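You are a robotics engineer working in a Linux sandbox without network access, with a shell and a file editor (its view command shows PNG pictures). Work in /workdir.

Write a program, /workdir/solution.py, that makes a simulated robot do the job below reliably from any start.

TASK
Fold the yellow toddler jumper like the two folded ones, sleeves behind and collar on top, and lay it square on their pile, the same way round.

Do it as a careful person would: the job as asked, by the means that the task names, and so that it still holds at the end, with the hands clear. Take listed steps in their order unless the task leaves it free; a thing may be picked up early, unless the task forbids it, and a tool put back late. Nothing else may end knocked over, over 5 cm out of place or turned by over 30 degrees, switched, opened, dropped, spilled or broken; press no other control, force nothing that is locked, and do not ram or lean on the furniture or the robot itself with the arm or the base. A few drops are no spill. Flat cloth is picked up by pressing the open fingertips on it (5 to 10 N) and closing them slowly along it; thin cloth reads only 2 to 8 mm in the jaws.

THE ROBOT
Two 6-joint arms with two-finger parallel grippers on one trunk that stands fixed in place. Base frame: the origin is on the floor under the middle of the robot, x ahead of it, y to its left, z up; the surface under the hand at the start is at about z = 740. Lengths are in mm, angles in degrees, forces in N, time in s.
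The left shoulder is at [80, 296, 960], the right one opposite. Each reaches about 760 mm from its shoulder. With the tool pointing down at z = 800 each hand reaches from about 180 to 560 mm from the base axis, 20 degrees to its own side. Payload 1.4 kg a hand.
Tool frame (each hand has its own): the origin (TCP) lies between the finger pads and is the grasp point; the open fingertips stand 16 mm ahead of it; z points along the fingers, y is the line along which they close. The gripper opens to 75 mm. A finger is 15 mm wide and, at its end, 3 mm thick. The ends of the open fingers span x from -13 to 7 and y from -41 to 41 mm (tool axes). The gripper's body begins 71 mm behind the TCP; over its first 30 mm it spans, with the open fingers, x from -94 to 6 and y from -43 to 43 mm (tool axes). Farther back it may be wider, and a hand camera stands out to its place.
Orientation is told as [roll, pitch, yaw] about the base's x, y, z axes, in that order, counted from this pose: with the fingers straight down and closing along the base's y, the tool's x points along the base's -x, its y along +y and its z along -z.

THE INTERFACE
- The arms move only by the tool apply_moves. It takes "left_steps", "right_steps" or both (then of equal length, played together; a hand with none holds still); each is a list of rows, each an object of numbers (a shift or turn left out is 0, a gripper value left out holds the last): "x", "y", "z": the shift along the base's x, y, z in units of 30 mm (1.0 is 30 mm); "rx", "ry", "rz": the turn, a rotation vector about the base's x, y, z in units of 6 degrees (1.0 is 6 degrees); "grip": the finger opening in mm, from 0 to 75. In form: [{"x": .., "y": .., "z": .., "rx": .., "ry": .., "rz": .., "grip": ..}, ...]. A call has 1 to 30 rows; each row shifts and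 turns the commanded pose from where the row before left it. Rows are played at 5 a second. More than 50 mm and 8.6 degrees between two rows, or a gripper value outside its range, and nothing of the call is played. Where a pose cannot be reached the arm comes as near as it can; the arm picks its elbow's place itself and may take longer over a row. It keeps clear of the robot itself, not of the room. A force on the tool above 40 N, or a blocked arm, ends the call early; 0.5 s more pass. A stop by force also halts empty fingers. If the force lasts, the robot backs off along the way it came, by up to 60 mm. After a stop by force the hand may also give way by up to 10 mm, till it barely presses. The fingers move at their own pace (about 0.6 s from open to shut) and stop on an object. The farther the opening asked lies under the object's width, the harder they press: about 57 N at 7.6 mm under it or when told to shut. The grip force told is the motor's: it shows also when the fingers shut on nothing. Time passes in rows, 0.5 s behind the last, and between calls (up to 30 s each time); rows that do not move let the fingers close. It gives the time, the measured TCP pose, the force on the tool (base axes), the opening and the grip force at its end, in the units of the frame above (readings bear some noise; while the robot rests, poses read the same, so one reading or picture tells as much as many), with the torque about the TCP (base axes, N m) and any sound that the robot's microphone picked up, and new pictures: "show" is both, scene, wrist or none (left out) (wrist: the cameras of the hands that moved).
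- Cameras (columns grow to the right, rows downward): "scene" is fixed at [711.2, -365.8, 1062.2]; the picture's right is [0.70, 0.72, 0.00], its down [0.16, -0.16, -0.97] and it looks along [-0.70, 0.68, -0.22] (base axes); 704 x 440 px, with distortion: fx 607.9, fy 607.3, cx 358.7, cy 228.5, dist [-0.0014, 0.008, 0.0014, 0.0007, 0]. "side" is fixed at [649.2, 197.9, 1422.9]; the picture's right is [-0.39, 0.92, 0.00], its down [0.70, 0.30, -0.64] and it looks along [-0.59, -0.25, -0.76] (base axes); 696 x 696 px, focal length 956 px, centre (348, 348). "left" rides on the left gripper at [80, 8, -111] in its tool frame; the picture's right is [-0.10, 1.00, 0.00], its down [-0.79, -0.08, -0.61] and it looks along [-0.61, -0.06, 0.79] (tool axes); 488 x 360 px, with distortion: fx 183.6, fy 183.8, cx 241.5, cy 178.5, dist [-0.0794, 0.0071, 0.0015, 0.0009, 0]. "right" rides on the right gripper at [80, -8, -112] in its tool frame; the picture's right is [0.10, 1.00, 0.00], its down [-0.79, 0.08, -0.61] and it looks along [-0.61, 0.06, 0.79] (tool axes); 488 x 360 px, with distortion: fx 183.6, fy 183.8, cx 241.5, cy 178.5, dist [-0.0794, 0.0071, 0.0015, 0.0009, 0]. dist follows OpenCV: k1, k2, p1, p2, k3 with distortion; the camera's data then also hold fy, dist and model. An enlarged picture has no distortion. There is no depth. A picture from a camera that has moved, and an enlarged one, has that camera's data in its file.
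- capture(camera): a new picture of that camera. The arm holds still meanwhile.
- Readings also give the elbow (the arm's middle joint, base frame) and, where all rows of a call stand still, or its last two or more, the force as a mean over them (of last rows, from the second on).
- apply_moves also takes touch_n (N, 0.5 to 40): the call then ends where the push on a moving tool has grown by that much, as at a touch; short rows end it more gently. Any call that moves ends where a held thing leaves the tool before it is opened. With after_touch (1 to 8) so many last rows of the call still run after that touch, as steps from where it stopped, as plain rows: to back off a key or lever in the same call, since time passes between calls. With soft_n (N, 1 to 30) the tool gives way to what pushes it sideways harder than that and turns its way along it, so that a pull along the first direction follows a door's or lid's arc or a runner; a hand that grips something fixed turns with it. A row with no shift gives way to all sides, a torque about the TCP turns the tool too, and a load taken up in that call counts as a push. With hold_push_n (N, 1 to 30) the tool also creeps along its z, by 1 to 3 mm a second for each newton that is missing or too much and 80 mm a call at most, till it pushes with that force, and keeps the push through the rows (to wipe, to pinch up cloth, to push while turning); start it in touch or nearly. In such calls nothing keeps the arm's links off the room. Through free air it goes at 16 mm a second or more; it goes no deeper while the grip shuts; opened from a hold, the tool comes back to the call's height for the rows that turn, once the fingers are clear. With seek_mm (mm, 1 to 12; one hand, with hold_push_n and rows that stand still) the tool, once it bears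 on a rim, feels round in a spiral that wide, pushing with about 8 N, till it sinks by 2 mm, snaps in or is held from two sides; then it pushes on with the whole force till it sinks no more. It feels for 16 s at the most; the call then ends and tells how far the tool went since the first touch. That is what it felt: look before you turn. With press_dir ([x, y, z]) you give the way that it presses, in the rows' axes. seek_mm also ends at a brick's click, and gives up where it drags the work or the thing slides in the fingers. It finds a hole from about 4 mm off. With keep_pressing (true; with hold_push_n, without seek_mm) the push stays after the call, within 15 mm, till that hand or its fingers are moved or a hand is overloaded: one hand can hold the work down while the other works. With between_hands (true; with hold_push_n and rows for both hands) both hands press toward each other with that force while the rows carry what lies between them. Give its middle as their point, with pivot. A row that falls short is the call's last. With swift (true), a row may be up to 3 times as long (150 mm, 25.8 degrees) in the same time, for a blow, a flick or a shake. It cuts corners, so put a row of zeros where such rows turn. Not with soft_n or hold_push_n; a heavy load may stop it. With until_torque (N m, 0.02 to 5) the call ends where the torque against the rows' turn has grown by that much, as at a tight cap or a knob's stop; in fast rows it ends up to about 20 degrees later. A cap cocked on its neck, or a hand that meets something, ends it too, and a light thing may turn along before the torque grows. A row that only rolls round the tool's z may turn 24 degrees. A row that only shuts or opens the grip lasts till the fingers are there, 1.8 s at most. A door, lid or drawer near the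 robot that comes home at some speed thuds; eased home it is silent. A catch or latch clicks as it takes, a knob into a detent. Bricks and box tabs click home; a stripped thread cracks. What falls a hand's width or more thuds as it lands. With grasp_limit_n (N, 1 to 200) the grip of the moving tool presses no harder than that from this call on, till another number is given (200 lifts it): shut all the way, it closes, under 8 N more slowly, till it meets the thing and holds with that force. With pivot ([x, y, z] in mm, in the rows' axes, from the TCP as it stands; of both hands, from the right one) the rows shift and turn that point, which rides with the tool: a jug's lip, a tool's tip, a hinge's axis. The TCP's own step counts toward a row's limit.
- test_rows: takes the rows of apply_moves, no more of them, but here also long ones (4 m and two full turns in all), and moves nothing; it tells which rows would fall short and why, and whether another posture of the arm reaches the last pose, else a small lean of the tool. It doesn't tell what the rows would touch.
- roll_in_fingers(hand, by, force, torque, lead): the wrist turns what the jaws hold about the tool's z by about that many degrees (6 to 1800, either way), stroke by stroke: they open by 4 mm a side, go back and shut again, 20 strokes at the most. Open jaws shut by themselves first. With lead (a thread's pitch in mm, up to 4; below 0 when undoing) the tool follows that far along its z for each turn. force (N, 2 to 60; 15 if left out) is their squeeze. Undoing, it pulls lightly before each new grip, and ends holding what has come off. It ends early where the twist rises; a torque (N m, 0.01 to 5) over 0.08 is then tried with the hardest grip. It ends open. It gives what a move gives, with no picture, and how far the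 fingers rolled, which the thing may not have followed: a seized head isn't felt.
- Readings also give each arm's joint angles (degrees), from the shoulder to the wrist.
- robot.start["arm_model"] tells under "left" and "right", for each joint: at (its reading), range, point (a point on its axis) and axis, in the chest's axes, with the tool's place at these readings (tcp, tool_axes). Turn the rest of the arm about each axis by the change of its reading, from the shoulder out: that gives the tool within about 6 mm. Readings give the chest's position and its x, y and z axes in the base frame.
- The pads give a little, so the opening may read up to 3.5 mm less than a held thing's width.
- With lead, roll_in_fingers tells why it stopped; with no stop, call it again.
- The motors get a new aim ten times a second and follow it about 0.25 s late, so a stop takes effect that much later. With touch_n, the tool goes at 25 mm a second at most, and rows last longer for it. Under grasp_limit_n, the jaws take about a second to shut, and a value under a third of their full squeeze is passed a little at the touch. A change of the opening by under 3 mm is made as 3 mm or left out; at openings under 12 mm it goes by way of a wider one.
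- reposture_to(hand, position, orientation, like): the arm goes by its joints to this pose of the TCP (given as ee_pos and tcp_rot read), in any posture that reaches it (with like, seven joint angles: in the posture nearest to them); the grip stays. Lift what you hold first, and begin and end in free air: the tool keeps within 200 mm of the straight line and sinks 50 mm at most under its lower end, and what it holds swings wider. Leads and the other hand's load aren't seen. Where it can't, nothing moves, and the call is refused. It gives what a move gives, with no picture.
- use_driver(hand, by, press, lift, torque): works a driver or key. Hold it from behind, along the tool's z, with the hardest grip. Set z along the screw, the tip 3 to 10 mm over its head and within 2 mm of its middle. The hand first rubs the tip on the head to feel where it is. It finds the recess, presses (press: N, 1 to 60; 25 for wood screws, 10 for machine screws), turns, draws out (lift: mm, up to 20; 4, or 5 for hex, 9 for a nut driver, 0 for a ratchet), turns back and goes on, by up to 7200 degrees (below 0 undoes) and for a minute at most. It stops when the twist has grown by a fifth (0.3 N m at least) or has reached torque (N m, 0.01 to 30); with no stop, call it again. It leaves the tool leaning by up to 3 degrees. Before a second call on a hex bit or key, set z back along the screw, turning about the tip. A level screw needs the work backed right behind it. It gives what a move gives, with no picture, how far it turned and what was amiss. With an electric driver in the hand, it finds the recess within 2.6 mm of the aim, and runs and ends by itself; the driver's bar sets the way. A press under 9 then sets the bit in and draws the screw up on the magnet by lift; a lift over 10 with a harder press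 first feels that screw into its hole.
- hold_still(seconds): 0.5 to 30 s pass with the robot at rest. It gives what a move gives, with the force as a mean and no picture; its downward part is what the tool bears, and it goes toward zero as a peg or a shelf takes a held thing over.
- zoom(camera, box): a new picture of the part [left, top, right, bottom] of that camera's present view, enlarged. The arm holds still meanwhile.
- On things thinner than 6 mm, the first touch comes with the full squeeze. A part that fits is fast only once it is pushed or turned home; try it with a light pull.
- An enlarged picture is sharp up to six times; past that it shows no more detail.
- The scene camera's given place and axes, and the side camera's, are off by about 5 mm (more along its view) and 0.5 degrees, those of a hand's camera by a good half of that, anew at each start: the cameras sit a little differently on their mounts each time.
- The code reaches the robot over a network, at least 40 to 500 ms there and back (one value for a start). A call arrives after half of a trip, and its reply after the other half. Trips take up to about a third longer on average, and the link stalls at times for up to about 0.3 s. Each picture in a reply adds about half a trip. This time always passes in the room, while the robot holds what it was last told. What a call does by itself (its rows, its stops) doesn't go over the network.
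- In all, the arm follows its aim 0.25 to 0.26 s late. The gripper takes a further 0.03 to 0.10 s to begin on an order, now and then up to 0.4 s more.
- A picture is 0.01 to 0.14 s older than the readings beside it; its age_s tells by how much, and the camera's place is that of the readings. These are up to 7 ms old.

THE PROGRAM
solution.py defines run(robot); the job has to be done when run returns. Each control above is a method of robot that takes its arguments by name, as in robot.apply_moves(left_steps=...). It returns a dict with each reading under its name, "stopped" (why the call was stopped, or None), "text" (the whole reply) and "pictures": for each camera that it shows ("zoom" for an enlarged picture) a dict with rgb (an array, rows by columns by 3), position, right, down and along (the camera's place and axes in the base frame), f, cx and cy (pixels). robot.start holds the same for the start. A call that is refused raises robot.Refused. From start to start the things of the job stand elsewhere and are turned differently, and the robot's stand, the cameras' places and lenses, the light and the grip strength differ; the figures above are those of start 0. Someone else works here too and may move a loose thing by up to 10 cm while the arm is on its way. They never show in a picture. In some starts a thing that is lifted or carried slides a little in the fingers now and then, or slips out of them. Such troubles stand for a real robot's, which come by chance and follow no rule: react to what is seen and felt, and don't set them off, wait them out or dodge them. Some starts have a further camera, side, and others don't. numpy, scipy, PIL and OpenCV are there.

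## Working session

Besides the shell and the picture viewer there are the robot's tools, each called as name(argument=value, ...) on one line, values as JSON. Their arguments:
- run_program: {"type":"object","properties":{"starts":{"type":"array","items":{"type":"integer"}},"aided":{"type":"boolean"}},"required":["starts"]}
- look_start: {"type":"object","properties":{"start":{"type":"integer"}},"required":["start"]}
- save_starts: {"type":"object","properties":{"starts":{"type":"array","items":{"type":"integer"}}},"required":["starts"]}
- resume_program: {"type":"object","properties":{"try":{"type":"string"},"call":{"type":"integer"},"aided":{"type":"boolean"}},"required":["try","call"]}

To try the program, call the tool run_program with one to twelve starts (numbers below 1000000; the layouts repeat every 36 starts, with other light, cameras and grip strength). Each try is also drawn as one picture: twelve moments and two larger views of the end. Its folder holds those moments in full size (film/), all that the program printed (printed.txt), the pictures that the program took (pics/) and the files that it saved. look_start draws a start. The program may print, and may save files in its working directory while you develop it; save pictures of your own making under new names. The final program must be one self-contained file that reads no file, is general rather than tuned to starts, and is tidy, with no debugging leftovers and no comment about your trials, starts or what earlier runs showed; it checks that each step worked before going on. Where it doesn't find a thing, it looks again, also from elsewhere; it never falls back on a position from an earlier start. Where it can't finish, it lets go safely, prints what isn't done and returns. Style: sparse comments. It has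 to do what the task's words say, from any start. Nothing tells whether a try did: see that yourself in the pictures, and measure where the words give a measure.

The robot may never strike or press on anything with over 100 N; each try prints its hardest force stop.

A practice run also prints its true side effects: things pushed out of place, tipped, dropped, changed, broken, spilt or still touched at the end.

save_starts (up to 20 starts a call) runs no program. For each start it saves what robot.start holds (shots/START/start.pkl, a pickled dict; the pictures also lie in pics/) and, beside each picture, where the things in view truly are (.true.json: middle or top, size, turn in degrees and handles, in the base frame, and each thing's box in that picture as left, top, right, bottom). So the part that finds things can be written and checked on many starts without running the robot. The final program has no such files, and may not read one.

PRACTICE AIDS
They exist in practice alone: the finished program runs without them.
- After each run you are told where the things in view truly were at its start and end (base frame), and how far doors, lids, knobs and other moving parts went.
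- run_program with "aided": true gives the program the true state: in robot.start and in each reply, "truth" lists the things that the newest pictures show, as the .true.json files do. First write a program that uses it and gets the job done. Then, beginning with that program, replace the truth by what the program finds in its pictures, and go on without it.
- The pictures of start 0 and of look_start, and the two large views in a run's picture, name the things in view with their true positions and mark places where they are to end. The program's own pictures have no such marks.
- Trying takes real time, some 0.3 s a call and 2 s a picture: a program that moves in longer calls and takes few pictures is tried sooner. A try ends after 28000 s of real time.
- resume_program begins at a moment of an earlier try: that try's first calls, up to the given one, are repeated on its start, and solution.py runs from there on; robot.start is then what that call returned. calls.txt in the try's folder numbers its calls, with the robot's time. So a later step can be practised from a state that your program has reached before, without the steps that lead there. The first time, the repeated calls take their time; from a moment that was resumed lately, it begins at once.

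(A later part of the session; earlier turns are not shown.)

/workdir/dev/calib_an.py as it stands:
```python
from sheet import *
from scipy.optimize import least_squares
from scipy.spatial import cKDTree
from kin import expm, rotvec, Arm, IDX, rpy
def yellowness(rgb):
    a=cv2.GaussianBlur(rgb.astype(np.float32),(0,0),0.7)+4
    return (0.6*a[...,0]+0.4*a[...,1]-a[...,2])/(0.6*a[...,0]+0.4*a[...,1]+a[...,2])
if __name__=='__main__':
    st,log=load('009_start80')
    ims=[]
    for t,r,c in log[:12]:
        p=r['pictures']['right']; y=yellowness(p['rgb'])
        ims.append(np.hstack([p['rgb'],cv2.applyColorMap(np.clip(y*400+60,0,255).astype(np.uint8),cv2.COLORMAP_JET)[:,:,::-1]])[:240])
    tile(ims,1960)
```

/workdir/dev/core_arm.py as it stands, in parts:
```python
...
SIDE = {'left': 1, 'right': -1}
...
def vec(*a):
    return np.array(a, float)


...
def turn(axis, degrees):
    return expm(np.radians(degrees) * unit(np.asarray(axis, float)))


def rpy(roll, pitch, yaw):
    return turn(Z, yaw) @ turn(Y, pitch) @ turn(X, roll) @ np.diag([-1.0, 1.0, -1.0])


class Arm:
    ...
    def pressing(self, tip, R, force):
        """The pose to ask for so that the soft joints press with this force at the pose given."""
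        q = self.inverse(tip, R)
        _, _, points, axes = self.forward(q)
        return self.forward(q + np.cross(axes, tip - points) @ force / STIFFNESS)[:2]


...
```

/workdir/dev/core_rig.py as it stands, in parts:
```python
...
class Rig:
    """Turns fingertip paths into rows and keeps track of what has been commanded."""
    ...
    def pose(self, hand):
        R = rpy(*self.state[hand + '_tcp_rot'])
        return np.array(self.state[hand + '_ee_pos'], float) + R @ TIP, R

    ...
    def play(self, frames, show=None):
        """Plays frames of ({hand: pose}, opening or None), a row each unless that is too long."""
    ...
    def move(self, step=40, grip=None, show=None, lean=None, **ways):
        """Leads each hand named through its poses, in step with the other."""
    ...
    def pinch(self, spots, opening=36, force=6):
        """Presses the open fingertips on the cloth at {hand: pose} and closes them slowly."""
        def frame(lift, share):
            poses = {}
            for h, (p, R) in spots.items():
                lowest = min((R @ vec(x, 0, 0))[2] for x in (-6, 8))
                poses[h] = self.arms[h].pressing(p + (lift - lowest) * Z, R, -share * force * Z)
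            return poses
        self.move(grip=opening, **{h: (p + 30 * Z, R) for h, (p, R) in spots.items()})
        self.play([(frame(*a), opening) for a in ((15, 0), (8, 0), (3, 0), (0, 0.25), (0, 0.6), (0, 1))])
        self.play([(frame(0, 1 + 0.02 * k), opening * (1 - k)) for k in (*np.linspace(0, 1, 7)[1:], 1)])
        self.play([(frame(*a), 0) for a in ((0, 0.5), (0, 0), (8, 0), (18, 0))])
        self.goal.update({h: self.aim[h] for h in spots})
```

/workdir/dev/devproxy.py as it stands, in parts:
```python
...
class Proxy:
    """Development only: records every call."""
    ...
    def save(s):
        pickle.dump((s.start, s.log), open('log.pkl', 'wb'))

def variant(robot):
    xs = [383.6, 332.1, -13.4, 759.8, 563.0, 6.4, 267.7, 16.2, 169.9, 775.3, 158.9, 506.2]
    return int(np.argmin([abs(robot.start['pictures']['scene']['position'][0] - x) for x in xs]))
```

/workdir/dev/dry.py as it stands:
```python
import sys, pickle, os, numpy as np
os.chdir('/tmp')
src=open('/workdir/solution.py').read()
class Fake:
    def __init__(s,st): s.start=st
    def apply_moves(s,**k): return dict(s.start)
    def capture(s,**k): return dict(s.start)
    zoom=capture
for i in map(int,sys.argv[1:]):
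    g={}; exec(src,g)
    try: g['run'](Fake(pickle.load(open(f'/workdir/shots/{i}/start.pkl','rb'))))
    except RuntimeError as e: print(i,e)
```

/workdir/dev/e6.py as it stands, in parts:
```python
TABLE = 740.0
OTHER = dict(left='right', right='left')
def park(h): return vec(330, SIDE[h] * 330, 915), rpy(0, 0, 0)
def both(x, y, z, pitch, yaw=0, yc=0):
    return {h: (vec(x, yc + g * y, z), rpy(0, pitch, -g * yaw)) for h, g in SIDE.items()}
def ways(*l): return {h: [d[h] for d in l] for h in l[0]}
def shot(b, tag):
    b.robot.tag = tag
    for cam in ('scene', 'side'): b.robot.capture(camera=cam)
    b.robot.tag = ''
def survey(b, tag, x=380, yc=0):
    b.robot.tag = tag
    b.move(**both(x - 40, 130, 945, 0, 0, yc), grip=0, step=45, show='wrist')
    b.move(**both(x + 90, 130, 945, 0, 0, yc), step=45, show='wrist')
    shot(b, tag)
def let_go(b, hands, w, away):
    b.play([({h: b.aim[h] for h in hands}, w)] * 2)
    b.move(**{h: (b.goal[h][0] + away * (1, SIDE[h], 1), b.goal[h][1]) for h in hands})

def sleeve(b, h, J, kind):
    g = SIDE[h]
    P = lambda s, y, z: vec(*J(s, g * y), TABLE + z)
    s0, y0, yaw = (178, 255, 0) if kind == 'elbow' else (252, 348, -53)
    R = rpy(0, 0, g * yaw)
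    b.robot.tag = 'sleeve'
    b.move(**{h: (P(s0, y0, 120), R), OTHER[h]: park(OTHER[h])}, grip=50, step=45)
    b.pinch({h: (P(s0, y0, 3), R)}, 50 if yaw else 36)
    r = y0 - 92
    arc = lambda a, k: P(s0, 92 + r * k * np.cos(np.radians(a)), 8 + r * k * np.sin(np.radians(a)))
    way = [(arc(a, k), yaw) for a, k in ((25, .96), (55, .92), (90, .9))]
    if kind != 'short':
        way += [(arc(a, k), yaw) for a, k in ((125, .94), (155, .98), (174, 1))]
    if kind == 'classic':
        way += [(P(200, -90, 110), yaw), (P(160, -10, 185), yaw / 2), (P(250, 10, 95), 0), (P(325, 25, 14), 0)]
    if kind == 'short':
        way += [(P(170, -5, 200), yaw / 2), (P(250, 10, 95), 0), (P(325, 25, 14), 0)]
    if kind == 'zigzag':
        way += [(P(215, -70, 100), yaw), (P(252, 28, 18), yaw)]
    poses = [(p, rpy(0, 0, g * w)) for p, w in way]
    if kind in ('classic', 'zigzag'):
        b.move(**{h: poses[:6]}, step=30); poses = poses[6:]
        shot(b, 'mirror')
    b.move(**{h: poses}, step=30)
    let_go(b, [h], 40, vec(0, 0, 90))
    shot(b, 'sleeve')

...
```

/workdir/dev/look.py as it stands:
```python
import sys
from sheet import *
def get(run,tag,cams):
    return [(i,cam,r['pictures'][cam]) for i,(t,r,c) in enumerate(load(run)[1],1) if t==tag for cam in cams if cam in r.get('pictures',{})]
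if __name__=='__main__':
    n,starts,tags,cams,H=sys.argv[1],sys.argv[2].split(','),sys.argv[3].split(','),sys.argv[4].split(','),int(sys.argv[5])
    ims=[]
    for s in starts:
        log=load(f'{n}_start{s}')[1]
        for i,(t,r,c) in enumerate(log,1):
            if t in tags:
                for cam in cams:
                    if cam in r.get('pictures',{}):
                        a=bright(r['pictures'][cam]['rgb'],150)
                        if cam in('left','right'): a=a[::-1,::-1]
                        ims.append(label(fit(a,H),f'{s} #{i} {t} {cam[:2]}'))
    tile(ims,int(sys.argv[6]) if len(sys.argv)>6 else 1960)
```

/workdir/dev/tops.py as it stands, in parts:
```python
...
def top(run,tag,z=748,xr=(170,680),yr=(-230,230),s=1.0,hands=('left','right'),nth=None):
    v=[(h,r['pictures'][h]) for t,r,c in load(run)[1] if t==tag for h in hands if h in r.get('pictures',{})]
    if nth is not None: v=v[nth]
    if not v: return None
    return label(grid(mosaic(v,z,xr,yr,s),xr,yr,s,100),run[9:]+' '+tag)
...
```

```bash
cd /workdir/dev; python3 - <<'E'
s=open('core_rig.py').read()
s=s.replace("""        def frame(lift, share):
            poses = {}
            for h, (p, R) in spots.items():
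                lowest = min((R @ vec(x, 0, 0))[2] for x in (-6, 8))
                poses[h] = self.arms[h].pressing(p + (lift - lowest) * Z, R, -share * force * Z)
""","""        def frame(lift, share, sway=0):
            poses = {}
            for h, (p, R) in spots.items():
                lowest = min((R @ vec(x, 0, 0))[2] for x in (-6, 8))
                poses[h] = self.arms[h].pressing(p + (lift - lowest) * Z + sway * R[:, 1], R, -share * force * Z)
""")
s=s.replace("""[(frame(0, 1 + 0.02 * k), opening * (1 - k)) for k in (*np.linspace(0, 1, 7)[1:], 1)]""","""[(frame(0, 1, 0.4 * (-1) ** i), w) for i, w in enumerate([*np.linspace(opening, 0, 9)[1:], 0, 0])]""")
open('core_rig.py','w').write(s)
s=open('e6.py').read()
open('ecommon.py','w').write(s[:s.index('def sleeve')]+'''
def yellow(rgb):
    a = cv2.GaussianBlur(rgb.astype(np.float32), (0, 0), 1)
    return (0.6 * a[..., 0] + 0.4 * a[..., 1] - a[..., 2]) / (a.sum(2) / 3 + 5) 
def pixels(pic, P):
    d = P - pic['position']; z = d @ pic['along']
    x, y = d @ pic['right'] / z, d @ pic['down'] / z; k = pic['dist']; r2 = x * x + y * y; g = 1 + k[0] * r2 + k[1] * r2 ** 2
    return pic['f'] * x * g + pic['cx'], pic['f'] * y * g + pic['cy']
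def yellow_at(pic, P):
    u, v = pixels(pic, P)
    return cv2.remap(yellow(pic['rgb']), u[None].astype(np.float32), v[None].astype(np.float32), cv2.INTER_LINEAR)[0] > 0.4
def topz(b):
    return [t['top_z'] for t in b.state.get('truth') or [] if 'top_z' in t]
''')
E
grep -n "def yellowness" -A4 calib_an.py
cat > e7.py <<'E'

def sleeve(b, h, J, s0, y0, s1, y1):
    g = SIDE[h]
    P = lambda s, y, z: vec(*J(s, g * y), TABLE + z)
    R = rpy(0, 0, 0)
    b.robot.tag = 'sleeve'
    b.move(**{h: (P(s0, y0, 100), R), OTHER[h]: park(OTHER[h])}, grip=36, step=45)
    b.pinch({h: (P(s0, y0, 3), R)})
    r = (y0 - y1) / 2
    def arc(a, k):
        u = (1 - k * np.cos(np.radians(a))) / 2
        return P(s0 + (s1 - s0) * u, y0 - 2 * r * u, 8 + r * k * np.sin(np.radians(a)))
    b.move(**{h: [(arc(a, k), R) for a, k in ((25, .96), (55, .92), (90, .9), (125, .94), (155, .98), (174, 1))]}, step=30)
    let_go(b, [h], 40, vec(0, 0, 90))

def half(b, J):
    x0 = J(348, 0)[0]; x1 = J(32, 0)[0]; y = 60
    b.robot.tag = 'half'
    b.move(**both(x0 + 40, 110, 860, -25, yaw=70), grip=36, step=45)
    for k in range(3):
        b.pinch(both(x0, y, TABLE + 3, -33, 88), 36, 7 + k)
        w = [b.state[h + '_grip_width'] for h in SIDE]
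        if min(w) > 1: break
        print('missed', w)
        b.play([(dict(b.aim), 36)] * 2)
    r = (x1 - x0) / 2
    way = [both(x0 + r - r * k * np.cos(np.radians(a)), y, TABLE + 10 + 20 * a / 180 + r * k * np.sin(np.radians(a)), -33 - 7 * a / 180, yaw=88 - 20 * a / 180)
           for a, k in ((25, .95), (55, .88), (90, .88), (125, .92), (155, .97), (180, 1))]
    b.move(**ways(*way), step=25)
    let_go(b, SIDE, 30, vec(5, 25, 70))

def carry(b, edge, yc, pile, tilt, depth, mode, ctilt):
    A = b.arms['right']
    az = 20 if tilt > 40 else 25
    fwd = turn(Z, az) @ X
    def at(x, y, z, t, w):
        R = turn(Z, az) @ turn(Y, -t) @ rpy(0, 0, -90)
        if mode == 'ridge': R = turn(Y, -t) @ rpy(0, 0, 0); w = 0
        return vec(x, y, z) + w / 2 * R[:, 1] * np.sign(R[0, 1]), R
    b.robot.tag = 'carry'
    x = edge + depth
    if mode == 'ridge':
        b.move(left=park('left'), right=at(x, yc, 860, tilt, 75), grip=75, step=45)
        b.move(right=at(x, yc, 810, tilt, 75))
        b.pinch(dict(right=at(x, yc, 755, tilt, 75)), 75, 9)
    elif mode == 'press':
        b.move(left=park('left'), right=at(x, yc, 860, tilt, 75), grip=75, step=45)
        b.move(right=at(x, yc, 800, tilt, 75))
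        F = vec(0, 0, -6)
        b.play([(dict(right=A.pressing(*at(x, yc, z, tilt, 75), F * k)), 75) for z, k in ((785, 0), (770, 0), (758, 0), (750, 0), (744, .3), (742, .6), (742, 1))], show='wrist')
        shot(b, 'in')
        b.play([(dict(right=A.pressing(*at(x + 15 * k, yc, 742 + 3 * k, tilt, 75 * (1 - k)), F * (1 - .6 * k))), 75 * (1 - k)) for k in np.linspace(0, 1, 12)[1:]], show='wrist')
        x += 15
    else:
        x0 = edge - 20
        b.move(left=park('left'), right=at(x0 - 15, yc, 850, tilt - 15, 75), grip=75, step=45)
        b.move(right=at(x0, yc, 765, tilt, 75), show='wrist')
        b.play([(dict(right=A.pressing(*at(x0, yc, z, tilt, 75), vec(0, 0, -f))), 75) for z, f in ((754, 0), (746, 0), (741, 1), (740, 3), (740, 4))])
        p, R = b.pose('right'); z0 = (p - 37.5 * R[:, 1] * np.sign(R[2, 1]))[2]
        print('contact', round(z0, 1), b.state['right_ft_force'])
        b.play([(dict(right=at(x0, yc, z0 + 4, tilt, 75)), 75), (dict(right=at(x0 + 1, yc, z0 + 4, tilt, 75)), 75)])
        zs = z0 + 2
        if mode == 'slide':
            b.play([(dict(right=at(u, yc, zs, tilt, 75)), 75) for u in np.arange(x0 + 6, x + 1, 6)], show='wrist')
            shot(b, 'in')
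            b.play([(dict(right=at(x, yc, zs + 4 * k, tilt, 75 * (1 - k))), 75 * (1 - k)) for k in np.linspace(0, 1, 10)[1:]], show='wrist')
        else:
            b.play([(dict(right=at(u, yc, zs, tilt, 75)), 75) for u in np.arange(x0 + 6, edge + 1, 6)], show='wrist')
            shot(b, 'in')
            b.play([(dict(right=at(edge + depth * k, yc, zs + 2 * k, tilt, 75 * (1 - k))), 75 * (1 - k)) for k in np.linspace(0, 1, 12)[1:]], show='wrist')
    b.goal['right'] = at(x, yc, 750, tilt, 0)
    shot(b, 'clamp')
    print('clamp', b.state['right_grip_width'], b.state['right_grasp_force'])
    b.move(right=[at(x + 10, yc, 790, tilt, 0), at(x + 70, yc, 880, (tilt + ctilt) / 2, 0), at(x + 70, yc - 30, 990, ctilt, 0)], step=25, show='wrist')
    shot(b, 'lift')
    xe = pile[0] - 92 + 22
    b.move(right=[at(xe + 160, (yc + pile[1]) / 2, 1000, ctilt, 0), at(xe + 150, pile[1], 1000, ctilt, 0)], step=30, show='wrist')
    shot(b, 'above')
    et = max(tilt, 35) if mode != 'ridge' else tilt
    b.move(right=[at(xe + 110, pile[1], 930, ctilt, 0), at(xe + 50, pile[1], 860, (ctilt + et) / 2, 0), at(xe, pile[1], 803, et, 0)], step=15, show='wrist')
    shot(b, 'lay')
    b.play([(dict(right=at(xe - w / 5, pile[1], 800, et, w)), w) for w in (20, 40, 60)])
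    b.goal['right'] = b.aim['right']
    if mode != 'ridge': b.move(right=at(xe - 45, pile[1], 800, et, 60), step=10)
    b.robot.tag = 'out'
    b.move(right=at(xe - 45, pile[1], 890, 20, 60))
    b.robot.tag = 'end'
    b.move(right=(vec(pile[0] + 10, pile[1], 935), rpy(0, 0, 0)), grip=0, show='wrist')
    b.move(right=(vec(pile[0] + 100, pile[1] + 30, 945), rpy(0, 0, 0)), grip=0, show='wrist')
    print('top', topz(b))
    shot(b, 'end')

def run(robot):
    robot = Proxy(robot)
    b = robot.rig = Rig(robot)
    v = variant(robot)
    J = lambda s, y: vec(601 - s, y)
    try:
        fold = [(178, 255, 145, -55), (178, 255, 160, -45), (165, 240, 135, -40)][v % 3]
        take = [(55, 15, 'slide', 40), (55, 35, 'slide', 40), (45, 25, 'slide', 20), (65, 35, 'slide', 55), (55, 30, 'scoop', 40), (45, 30, 'scoop', 45),
                (35, 25, 'scoop', 20), (30, -3, 'press', 20), (15, -6, 'press', 15), (0, -10, 'press', 0), (0, 25, 'ridge', 0), (25, 20, 'ridge', 25)][v]
        print('variant', v, fold, take)
        for h in SIDE: sleeve(b, h, J, *fold)
        survey(b, 'sleeves'); print('top', topz(b))
        half(b, J)
        robot.tag = 'halved'
        b.move(**both(470, 130, 945, 0), grip=0, step=45, show='wrist'); print('top', topz(b))
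        xs = np.arange(370, 480.)
        hit = sum(yellow_at(b.state['pictures'][h], np.c_[xs, 0 * xs, 0 * xs + 765]).astype(int) for h in SIDE) > 0
        edge = xs[hit.argmax()] if hit.any() else 420
        print('edge', edge)
        carry(b, edge, 0, (352, -504), *take)
    except Failed as e:
        import traceback; print(len(robot.log), robot.tag, str(e)[:90], traceback.extract_tb(e.__traceback__)[1].lineno)
    finally:
        robot.save()
E
sed -i "s/def capture(s,\*\*k): return dict(s.start)/def capture(s,**k): return dict(s.start)/" dry.py
cat core_arm.py core_rig.py devproxy.py ecommon.py e7.py > ../solution.py; sed 's/if min(w) > 1: break/break/; s/z0 = (p - 37.5.*/z0=741/; s/edge = xs\[hit.*/edge=420/' ../solution.py > /tmp/s.py; sed -i "s#open('/workdir/solution.py')#open(os.environ.get('SRC','/workdir/solution.py'))#" dry.py; SRC=/tmp/s.py python3 dry.py 8 44 80 116 152 188 224 260 296 332 368 404 | grep -v "^top\|^edge\|^contact\|^clamp"
```

```text
5:def yellowness(rgb):
6-    a=cv2.GaussianBlur(rgb.astype(np.float32),(0,0),0.7)+4
7-    return (0.6*a[...,0]+0.4*a[...,1]-a[...,2])/(0.6*a[...,0]+0.4*a[...,1]+a[...,2])
8-if __name__=='__main__':
9-    st,log=load('009_start80')
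variant 0 (178, 255, 145, -55) (55, 15, 'slide', 40)
variant 1 (178, 255, 160, -45) (55, 35, 'slide', 40)
variant 2 (165, 240, 135, -40) (45, 25, 'slide', 20)
variant 3 (178, 255, 145, -55) (65, 35, 'slide', 55)
variant 4 (178, 255, 160, -45) (55, 30, 'scoop', 40)
variant 5 (165, 240, 135, -40) (45, 30, 'scoop', 45)
variant 6 (178, 255, 145, -55) (35, 25, 'scoop', 20)
variant 7 (178, 255, 160, -45) (30, -3, 'press', 20)
variant 8 (165, 240, 135, -40) (15, -6, 'press', 15)
variant 9 (178, 255, 145, -55) (0, -10, 'press', 0)
variant 10 (178, 255, 160, -45) (0, 25, 'ridge', 0)
variant 11 (165, 240, 135, -40) (25, 20, 'ridge', 25)
```

```bash
cd /workdir/dev; python3 - <<'E'
s=open('ecommon.py').read()
s=s.replace("(a.sum(2) / 3 + 5) ","(0.6 * a[..., 0] + 0.4 * a[..., 1] + a[..., 2] + 8)").replace("[0] > 0.4","[0] > 0.28")
open('ecommon.py','w').write(s)
E
cat core_arm.py core_rig.py devproxy.py ecommon.py e7.py > ../solution.py
```

```text
(no output)
```

run_program(starts=[8,44,80,116,152,188,224,260,296,332,368,404], aided=true)

```text
start 8: the program ran to its end; ended at 111 s after 55 calls; force stops 0; side effects: none; picture: runs/011_start8/film.png
truly, at the start (base frame, mm): yellow toddler jumper middle [413.0, 0.0, 742.0], its own corners (two of the hem, then the upper outer ends) [[312.0, 353.0, 746.0], [312.0, -353.0, 746.0], [555.0, -165.0, 741.0], [555.0, 164.0, 741.0]], the middle of its top edge [596.0, 0.0, 742.0], 100% lying open; folded toddler jumper middle [352.0, -504.0, 778.0], turned -89.0 degrees; folded toddler jumper middle [346.0, -497.0, 753.0], turned -91.0 degrees
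truly, at the end (base frame, mm): yellow toddler jumper middle [323.0, -513.0, 811.0], its own corners (two of the hem, then the upper outer ends) [[306.0, -464.0, 820.0], [312.0, -553.0, 821.0], [378.0, -548.0, 796.0], [370.0, -492.0, 811.0]], the middle of its top edge [376.0, -521.0, 795.0], 22% lying open; folded toddler jumper middle [351.0, -504.0, 778.0], turned -89.0 degrees; folded toddler jumper middle [345.0, -497.0, 753.0], turned -91.0 degrees; green muslin middle [408.0, -801.0, 758.0], its own corners [[396.0, -804.0, 741.0], [370.0, -882.0, 741.0], [476.0, -855.0, 741.0], [507.0, -723.0, 741.0]], 29% lying open
variant 0 (178, 255, 145, -55) (55, 15, 'slide', 40)
top [780.0]
top [786.0]
edge 427.0
contact 745.4 [-2.5, -1.7, 7.2]
clamp 10.8 50.2
top [837.0, 798.0]

start 44: the program ran to its end; ended at 100 s after 55 calls; force stops 0; side effects: none; picture: runs/011_start44/film.png
truly, at the start (base frame, mm): yellow toddler jumper middle [413.0, 0.0, 742.0], its own corners (two of the hem, then the upper outer ends) [[312.0, 353.0, 746.0], [312.0, -353.0, 746.0], [555.0, -164.0, 741.0], [555.0, 164.0, 741.0]], the middle of its top edge [596.0, 0.0, 742.0], 100% lying open; folded toddler jumper middle [352.0, -504.0, 778.0], turned -89.0 degrees; folded toddler jumper middle [346.0, -496.0, 753.0], turned -91.0 degrees
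truly, at the end (base frame, mm): yellow toddler jumper middle [325.0, -515.0, 809.0], its own corners (two of the hem, then the upper outer ends) [[310.0, -455.0, 813.0], [316.0, -568.0, 815.0], [390.0, -541.0, 820.0], [373.0, -488.0, 813.0]], the middle of its top edge [414.0, -536.0, 812.0], 23% lying open; folded toddler jumper middle [352.0, -504.0, 778.0], turned -89.0 degrees; folded toddler jumper middle [346.0, -496.0, 753.0], turned -91.0 degrees; green muslin middle [408.0, -801.0, 758.0], its own corners [[396.0, -803.0, 741.0], [370.0, -882.0, 741.0], [476.0, -855.0, 741.0], [507.0, -723.0, 741.0]], 29% lying open
variant 1 (178, 255, 160, -45) (55, 35, 'slide', 40)
top [782.0]
top [786.0]
edge 423.0
contact 745.3 [-6.1, -4.0, 11.7]
clamp 11.3 55.1
top [834.0, 798.0]

start 80: the program ran to its end; ended at 84 s after 34 calls; force stops 1, the hardest at 40 N; side effects: none; picture: runs/011_start80/film.png
truly, at the start (base frame, mm): yellow toddler jumper middle [413.0, 0.0, 742.0], its own corners (two of the hem, then the upper outer ends) [[312.0, 353.0, 746.0], [312.0, -353.0, 746.0], [555.0, -165.0, 741.0], [555.0, 164.0, 741.0]], the middle of its top edge [596.0, 0.0, 742.0], 100% lying open; folded toddler jumper middle [352.0, -504.0, 778.0], turned -89.0 degrees; folded toddler jumper middle [346.0, -497.0, 753.0], turned -91.0 degrees
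truly, at the end (base frame, mm): yellow toddler jumper middle [483.0, -4.0, 755.0], its own corners (two of the hem, then the upper outer ends) [[456.0, 97.0, 750.0], [457.0, -79.0, 750.0], [535.0, -59.0, 746.0], [543.0, 16.0, 745.0]], the middle of its top edge [575.0, -10.0, 742.0], 23% lying open
variant 2 (165, 240, 135, -40) (45, 25, 'slide', 20)
top [778.0]
top [788.0]
edge 424.0
contact 744.7 [-2.3, -1.7, 6.6]
34 carry stopped in row 6 (right hand): the force on the tool passed its limit at 40 N (the reading 322

start 116: the program ran to its end; ended at 57 s after 24 calls; force stops 0; side effects: wren jumper is still touched; picture: runs/011_start116/film.png
truly, at the start (base frame, mm): yellow toddler jumper middle [413.0, 0.0, 742.0], its own corners (two of the hem, then the upper outer ends) [[312.0, 353.0, 746.0], [312.0, -353.0, 746.0], [555.0, -164.0, 741.0], [555.0, 164.0, 741.0]], the middle of its top edge [596.0, 0.0, 742.0], 100% lying open; folded toddler jumper middle [352.0, -504.0, 778.0], turned -89.0 degrees; folded toddler jumper middle [346.0, -496.0, 753.0], turned -91.0 degrees
truly, at the end (base frame, mm): yellow toddler jumper middle [414.0, -4.0, 749.0], its own corners (two of the hem, then the upper outer ends) [[365.0, 50.0, 754.0], [371.0, -53.0, 753.0], [527.0, -37.0, 745.0], [524.0, 2.0, 745.0]], the middle of its top edge [578.0, -4.0, 742.0], 42% lying open; folded toddler jumper middle [346.0, -496.0, 753.0], turned -91.0 degrees; folded toddler jumper middle [352.0, -504.0, 778.0], turned -89.0 degrees
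variant 3 (178, 255, 145, -55) (65, 35, 'slide', 55)
top [778.0]
24 half stopped in row 7 (right hand): the held thing left the tool; the commanded pose is now the 279

start 152: the program ran to its end; ended at 132 s after 60 calls; force stops 0; side effects: none; picture: runs/011_start152/film.png
truly, at the start (base frame, mm): yellow toddler jumper middle [413.0, 0.0, 742.0], its own corners (two of the hem, then the upper outer ends) [[312.0, 353.0, 746.0], [312.0, -353.0, 746.0], [555.0, -165.0, 741.0], [555.0, 164.0, 741.0]], the middle of its top edge [596.0, 0.0, 742.0], 100% lying open; folded toddler jumper middle [352.0, -504.0, 778.0], turned -89.0 degrees; folded toddler jumper middle [346.0, -497.0, 753.0], turned -91.0 degrees
truly, at the end (base frame, mm): yellow toddler jumper middle [325.0, -523.0, 810.0], its own corners (two of the hem, then the upper outer ends) [[324.0, -472.0, 818.0], [321.0, -583.0, 819.0], [361.0, -551.0, 823.0], [359.0, -490.0, 807.0]], the middle of its top edge [380.0, -523.0, 793.0], 23% lying open; folded toddler jumper middle [352.0, -504.0, 778.0], turned -89.0 degrees; folded toddler jumper middle [346.0, -497.0, 753.0], turned -91.0 degrees; green muslin middle [408.0, -801.0, 758.0], its own corners [[396.0, -804.0, 741.0], [370.0, -882.0, 741.0], [476.0, -855.0, 741.0], [507.0, -723.0, 741.0]], 29% lying open
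variant 4 (178, 255, 160, -45) (55, 30, 'scoop', 40)
top [784.0]
missed [0.0, 4.6]
top [790.0]
edge 428.0
contact 745.0 [-5.8, -5.8, 13.1]
clamp 11.0 55.1
top [838.0, 798.0]

start 188: the program ran to its end; ended at 113 s after 55 calls; force stops 0; side effects: none; picture: runs/011_start188/film.png
truly, at the start (base frame, mm): yellow toddler jumper middle [413.0, 0.0, 742.0], its own corners (two of the hem, then the upper outer ends) [[312.0, 353.0, 746.0], [312.0, -353.0, 746.0], [555.0, -165.0, 741.0], [555.0, 164.0, 741.0]], the middle of its top edge [596.0, 0.0, 742.0], 100% lying open; folded toddler jumper middle [352.0, -504.0, 778.0], turned -89.0 degrees; folded toddler jumper middle [346.0, -497.0, 753.0], turned -91.0 degrees
truly, at the end (base frame, mm): yellow toddler jumper middle [328.0, -515.0, 808.0], its own corners (two of the hem, then the upper outer ends) [[315.0, -431.0, 804.0], [315.0, -603.0, 799.0], [397.0, -545.0, 811.0], [387.0, -488.0, 813.0]], the middle of its top edge [417.0, -515.0, 798.0], 23% lying open; folded toddler jumper middle [352.0, -504.0, 778.0], turned -89.0 degrees; folded toddler jumper middle [346.0, -497.0, 753.0], turned -91.0 degrees; green muslin middle [408.0, -801.0, 758.0], its own corners [[396.0, -804.0, 741.0], [370.0, -882.0, 741.0], [476.0, -855.0, 741.0], [507.0, -723.0, 741.0]], 29% lying open
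variant 5 (165, 240, 135, -40) (45, 30, 'scoop', 45)
top [772.0]
top [784.0]
edge 427.0
contact 744.6 [-2.1, -2.3, 7.6]
clamp 9.5 55.0
top [838.0, 798.0]

start 224: the program ran to its end; ended at 117 s after 55 calls; force stops 0; side effects: none; picture: runs/011_start224/film.png
truly, at the start (base frame, mm): yellow toddler jumper middle [413.0, 0.0, 742.0], its own corners (two of the hem, then the upper outer ends) [[312.0, 353.0, 746.0], [312.0, -353.0, 746.0], [555.0, -165.0, 741.0], [555.0, 164.0, 741.0]], the middle of its top edge [596.0, 0.0, 742.0], 100% lying open; folded toddler jumper middle [352.0, -504.0, 778.0], turned -89.0 degrees; folded toddler jumper middle [346.0, -497.0, 753.0], turned -91.0 degrees
truly, at the end (base frame, mm): yellow toddler jumper middle [325.0, -514.0, 811.0], its own corners (two of the hem, then the upper outer ends) [[307.0, -468.0, 825.0], [301.0, -561.0, 822.0], [383.0, -538.0, 814.0], [356.0, -509.0, 799.0]], the middle of its top edge [404.0, -511.0, 792.0], 19% lying open; folded toddler jumper middle [352.0, -504.0, 778.0], turned -89.0 degrees; folded toddler jumper middle [346.0, -497.0, 753.0], turned -91.0 degrees; green muslin middle [408.0, -801.0, 758.0], its own corners [[396.0, -804.0, 741.0], [370.0, -882.0, 741.0], [476.0, -855.0, 741.0], [507.0, -723.0, 741.0]], 29% lying open
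variant 6 (178, 255, 145, -55) (35, 25, 'scoop', 20)
top [779.0]
top [782.0]
edge 428.0
contact 743.5 [-1.7, -0.5, 6.7]
clamp 9.4 54.9
top [841.0, 798.0]

start 260: the program ran to its end; ended at 97 s after 53 calls; force stops 0; side effects: none; picture: runs/011_start260/film.png
truly, at the start (base frame, mm): yellow toddler jumper middle [413.0, 0.0, 742.0], its own corners (two of the hem, then the upper outer ends) [[312.0, 353.0, 746.0], [312.0, -353.0, 746.0], [555.0, -165.0, 741.0], [555.0, 164.0, 741.0]], the middle of its top edge [596.0, 0.0, 742.0], 100% lying open; folded toddler jumper middle [352.0, -504.0, 778.0], turned -89.0 degrees; folded toddler jumper middle [346.0, -497.0, 753.0], turned -91.0 degrees
truly, at the end (base frame, mm): yellow toddler jumper middle [321.0, -518.0, 810.0], its own corners (two of the hem, then the upper outer ends) [[300.0, -462.0, 807.0], [300.0, -581.0, 819.0], [394.0, -538.0, 810.0], [364.0, -515.0, 812.0]], the middle of its top edge [411.0, -501.0, 806.0], 21% lying open; folded toddler jumper middle [352.0, -504.0, 778.0], turned -89.0 degrees; folded toddler jumper middle [346.0, -497.0, 753.0], turned -91.0 degrees; green muslin middle [408.0, -801.0, 758.0], its own corners [[396.0, -804.0, 741.0], [370.0, -882.0, 741.0], [476.0, -855.0, 741.0], [507.0, -723.0, 741.0]], 29% lying open
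variant 7 (178, 255, 160, -45) (30, -3, 'press', 20)
top [787.0]
top [793.0]
edge 421.0
clamp 11.0 50.4
top [841.0, 798.0]

start 296: the program ran to its end; ended at 53 s after 24 calls; force stops 0; side effects: wren jumper is still touched; picture: runs/011_start296/film.png
truly, at the start (base frame, mm): yellow toddler jumper middle [413.0, 0.0, 742.0], its own corners (two of the hem, then the upper outer ends) [[312.0, 353.0, 746.0], [312.0, -353.0, 746.0], [555.0, -165.0, 741.0], [555.0, 164.0, 741.0]], the middle of its top edge [596.0, 0.0, 742.0], 100% lying open; folded toddler jumper middle [352.0, -504.0, 778.0], turned -89.0 degrees; folded toddler jumper middle [346.0, -497.0, 753.0], turned -91.0 degrees
truly, at the end (base frame, mm): yellow toddler jumper middle [423.0, -4.0, 749.0], its own corners (two of the hem, then the upper outer ends) [[392.0, 99.0, 748.0], [380.0, -89.0, 756.0], [544.0, -51.0, 751.0], [550.0, 24.0, 745.0]], the middle of its top edge [585.0, -2.0, 742.0], 46% lying open; folded toddler jumper middle [346.0, -497.0, 753.0], turned -91.0 degrees
variant 8 (165, 240, 135, -40) (15, -6, 'press', 15)
top [777.0]
24 half stopped in row 5 (right hand): the held thing left the tool; the commanded pose is now the 279

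start 332: the program ran to its end; ended at 103 s after 53 calls; force stops 0; side effects: none; picture: runs/011_start332/film.png
truly, at the start (base frame, mm): yellow toddler jumper middle [413.0, 0.0, 742.0], its own corners (two of the hem, then the upper outer ends) [[312.0, 353.0, 746.0], [312.0, -353.0, 746.0], [555.0, -165.0, 741.0], [555.0, 164.0, 741.0]], the middle of its top edge [596.0, 0.0, 742.0], 100% lying open; folded toddler jumper middle [352.0, -504.0, 778.0], turned -89.0 degrees; folded toddler jumper middle [346.0, -497.0, 753.0], turned -91.0 degrees
truly, at the end (base frame, mm): yellow toddler jumper middle [317.0, -519.0, 810.0], its own corners (two of the hem, then the upper outer ends) [[283.0, -462.0, 817.0], [297.0, -559.0, 824.0], [363.0, -553.0, 807.0], [362.0, -512.0, 819.0]], the middle of its top edge [392.0, -549.0, 796.0], 20% lying open; folded toddler jumper middle [352.0, -504.0, 778.0], turned -89.0 degrees; folded toddler jumper middle [346.0, -497.0, 753.0], turned -91.0 degrees; green muslin middle [408.0, -801.0, 758.0], its own corners [[396.0, -804.0, 741.0], [370.0, -882.0, 741.0], [476.0, -855.0, 741.0], [507.0, -723.0, 741.0]], 29% lying open
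variant 9 (178, 255, 145, -55) (0, -10, 'press', 0)
top [774.0]
top [786.0]
edge 425.0
clamp 12.9 50.3
top [843.0, 798.0]

start 368: the program ran to its end; ended at 97 s after 52 calls; force stops 0; side effects: none; picture: runs/011_start368/film.png
truly, at the start (base frame, mm): yellow toddler jumper middle [413.0, 0.0, 742.0], its own corners (two of the hem, then the upper outer ends) [[312.0, 353.0, 746.0], [312.0, -353.0, 746.0], [555.0, -165.0, 741.0], [555.0, 164.0, 741.0]], the middle of its top edge [596.0, 0.0, 742.0], 100% lying open; folded toddler jumper middle [352.0, -504.0, 778.0], turned -89.0 degrees; folded toddler jumper middle [346.0, -497.0, 753.0], turned -91.0 degrees
truly, at the end (base frame, mm): yellow toddler jumper middle [334.0, -502.0, 811.0], its own corners (two of the hem, then the upper outer ends) [[324.0, -458.0, 804.0], [320.0, -554.0, 807.0], [400.0, -518.0, 821.0], [383.0, -477.0, 824.0]], the middle of its top edge [425.0, -496.0, 817.0], 19% lying open; folded toddler jumper middle [352.0, -504.0, 778.0], turned -89.0 degrees; folded toddler jumper middle [346.0, -497.0, 753.0], turned -91.0 degrees; green muslin middle [408.0, -801.0, 758.0], its own corners [[396.0, -804.0, 741.0], [370.0, -882.0, 741.0], [476.0, -855.0, 741.0], [507.0, -723.0, 741.0]], 29% lying open
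variant 10 (178, 255, 160, -45) (0, 25, 'ridge', 0)
top [784.0]
top [786.0]
edge 418.0
clamp 15.4 54.8
top [846.0, 798.0]

start 404: the program ran to its end; ended at 104 s after 52 calls; force stops 0; side effects: none; picture: runs/011_start404/film.png
truly, at the start (base frame, mm): yellow toddler jumper middle [413.0, 0.0, 742.0], its own corners (two of the hem, then the upper outer ends) [[312.0, 353.0, 746.0], [312.0, -353.0, 746.0], [555.0, -165.0, 741.0], [555.0, 164.0, 741.0]], the middle of its top edge [596.0, 0.0, 742.0], 100% lying open; folded toddler jumper middle [352.0, -504.0, 778.0], turned -89.0 degrees; folded toddler jumper middle [346.0, -497.0, 753.0], turned -91.0 degrees
truly, at the end (base frame, mm): yellow toddler jumper middle [345.0, -499.0, 811.0], its own corners (two of the hem, then the upper outer ends) [[344.0, -427.0, 804.0], [329.0, -575.0, 802.0], [419.0, -541.0, 802.0], [410.0, -455.0, 821.0]], the middle of its top edge [439.0, -460.0, 811.0], 19% lying open; green muslin middle [408.0, -801.0, 758.0], its own corners [[396.0, -804.0, 741.0], [370.0, -882.0, 741.0], [476.0, -855.0, 741.0], [507.0, -723.0, 741.0]], 29% lying open
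variant 11 (165, 240, 135, -40) (25, 20, 'ridge', 25)
top [775.0]
top [780.0]
edge 424.0
clamp 9.6 53.7
top [847.0, 798.0]
```

```bash
cd /workdir/dev; python3 - <<'E'
from tops import *
ims=[]
S=(8,44,152,188,224,260,332,368,404)
for s in S: ims.append(top(f'011_start{s}','sleeves',z=750,xr=(200,620),yr=(-130,130),s=1.2))
for s in S: ims.append(top(f'011_start{s}','halved',z=762,xr=(380,640),yr=(-130,130),s=1.2))
rows=[np.hstack(ims[:9]),np.hstack(ims[9:])]
rows.append(np.hstack([top(f'011_start{s}','end',z=810,xr=(210,470),yr=(-634,-374),s=1.2,nth=slice(0,1)) for s in S]))
save('a',np.vstack(rows))
E
cp ../v/a.png ../v/m.png; python3 look.py 011 8,44,188,224,260,404 clamp,lift,above,lay scene,side 200
```

```text
(no output)
```

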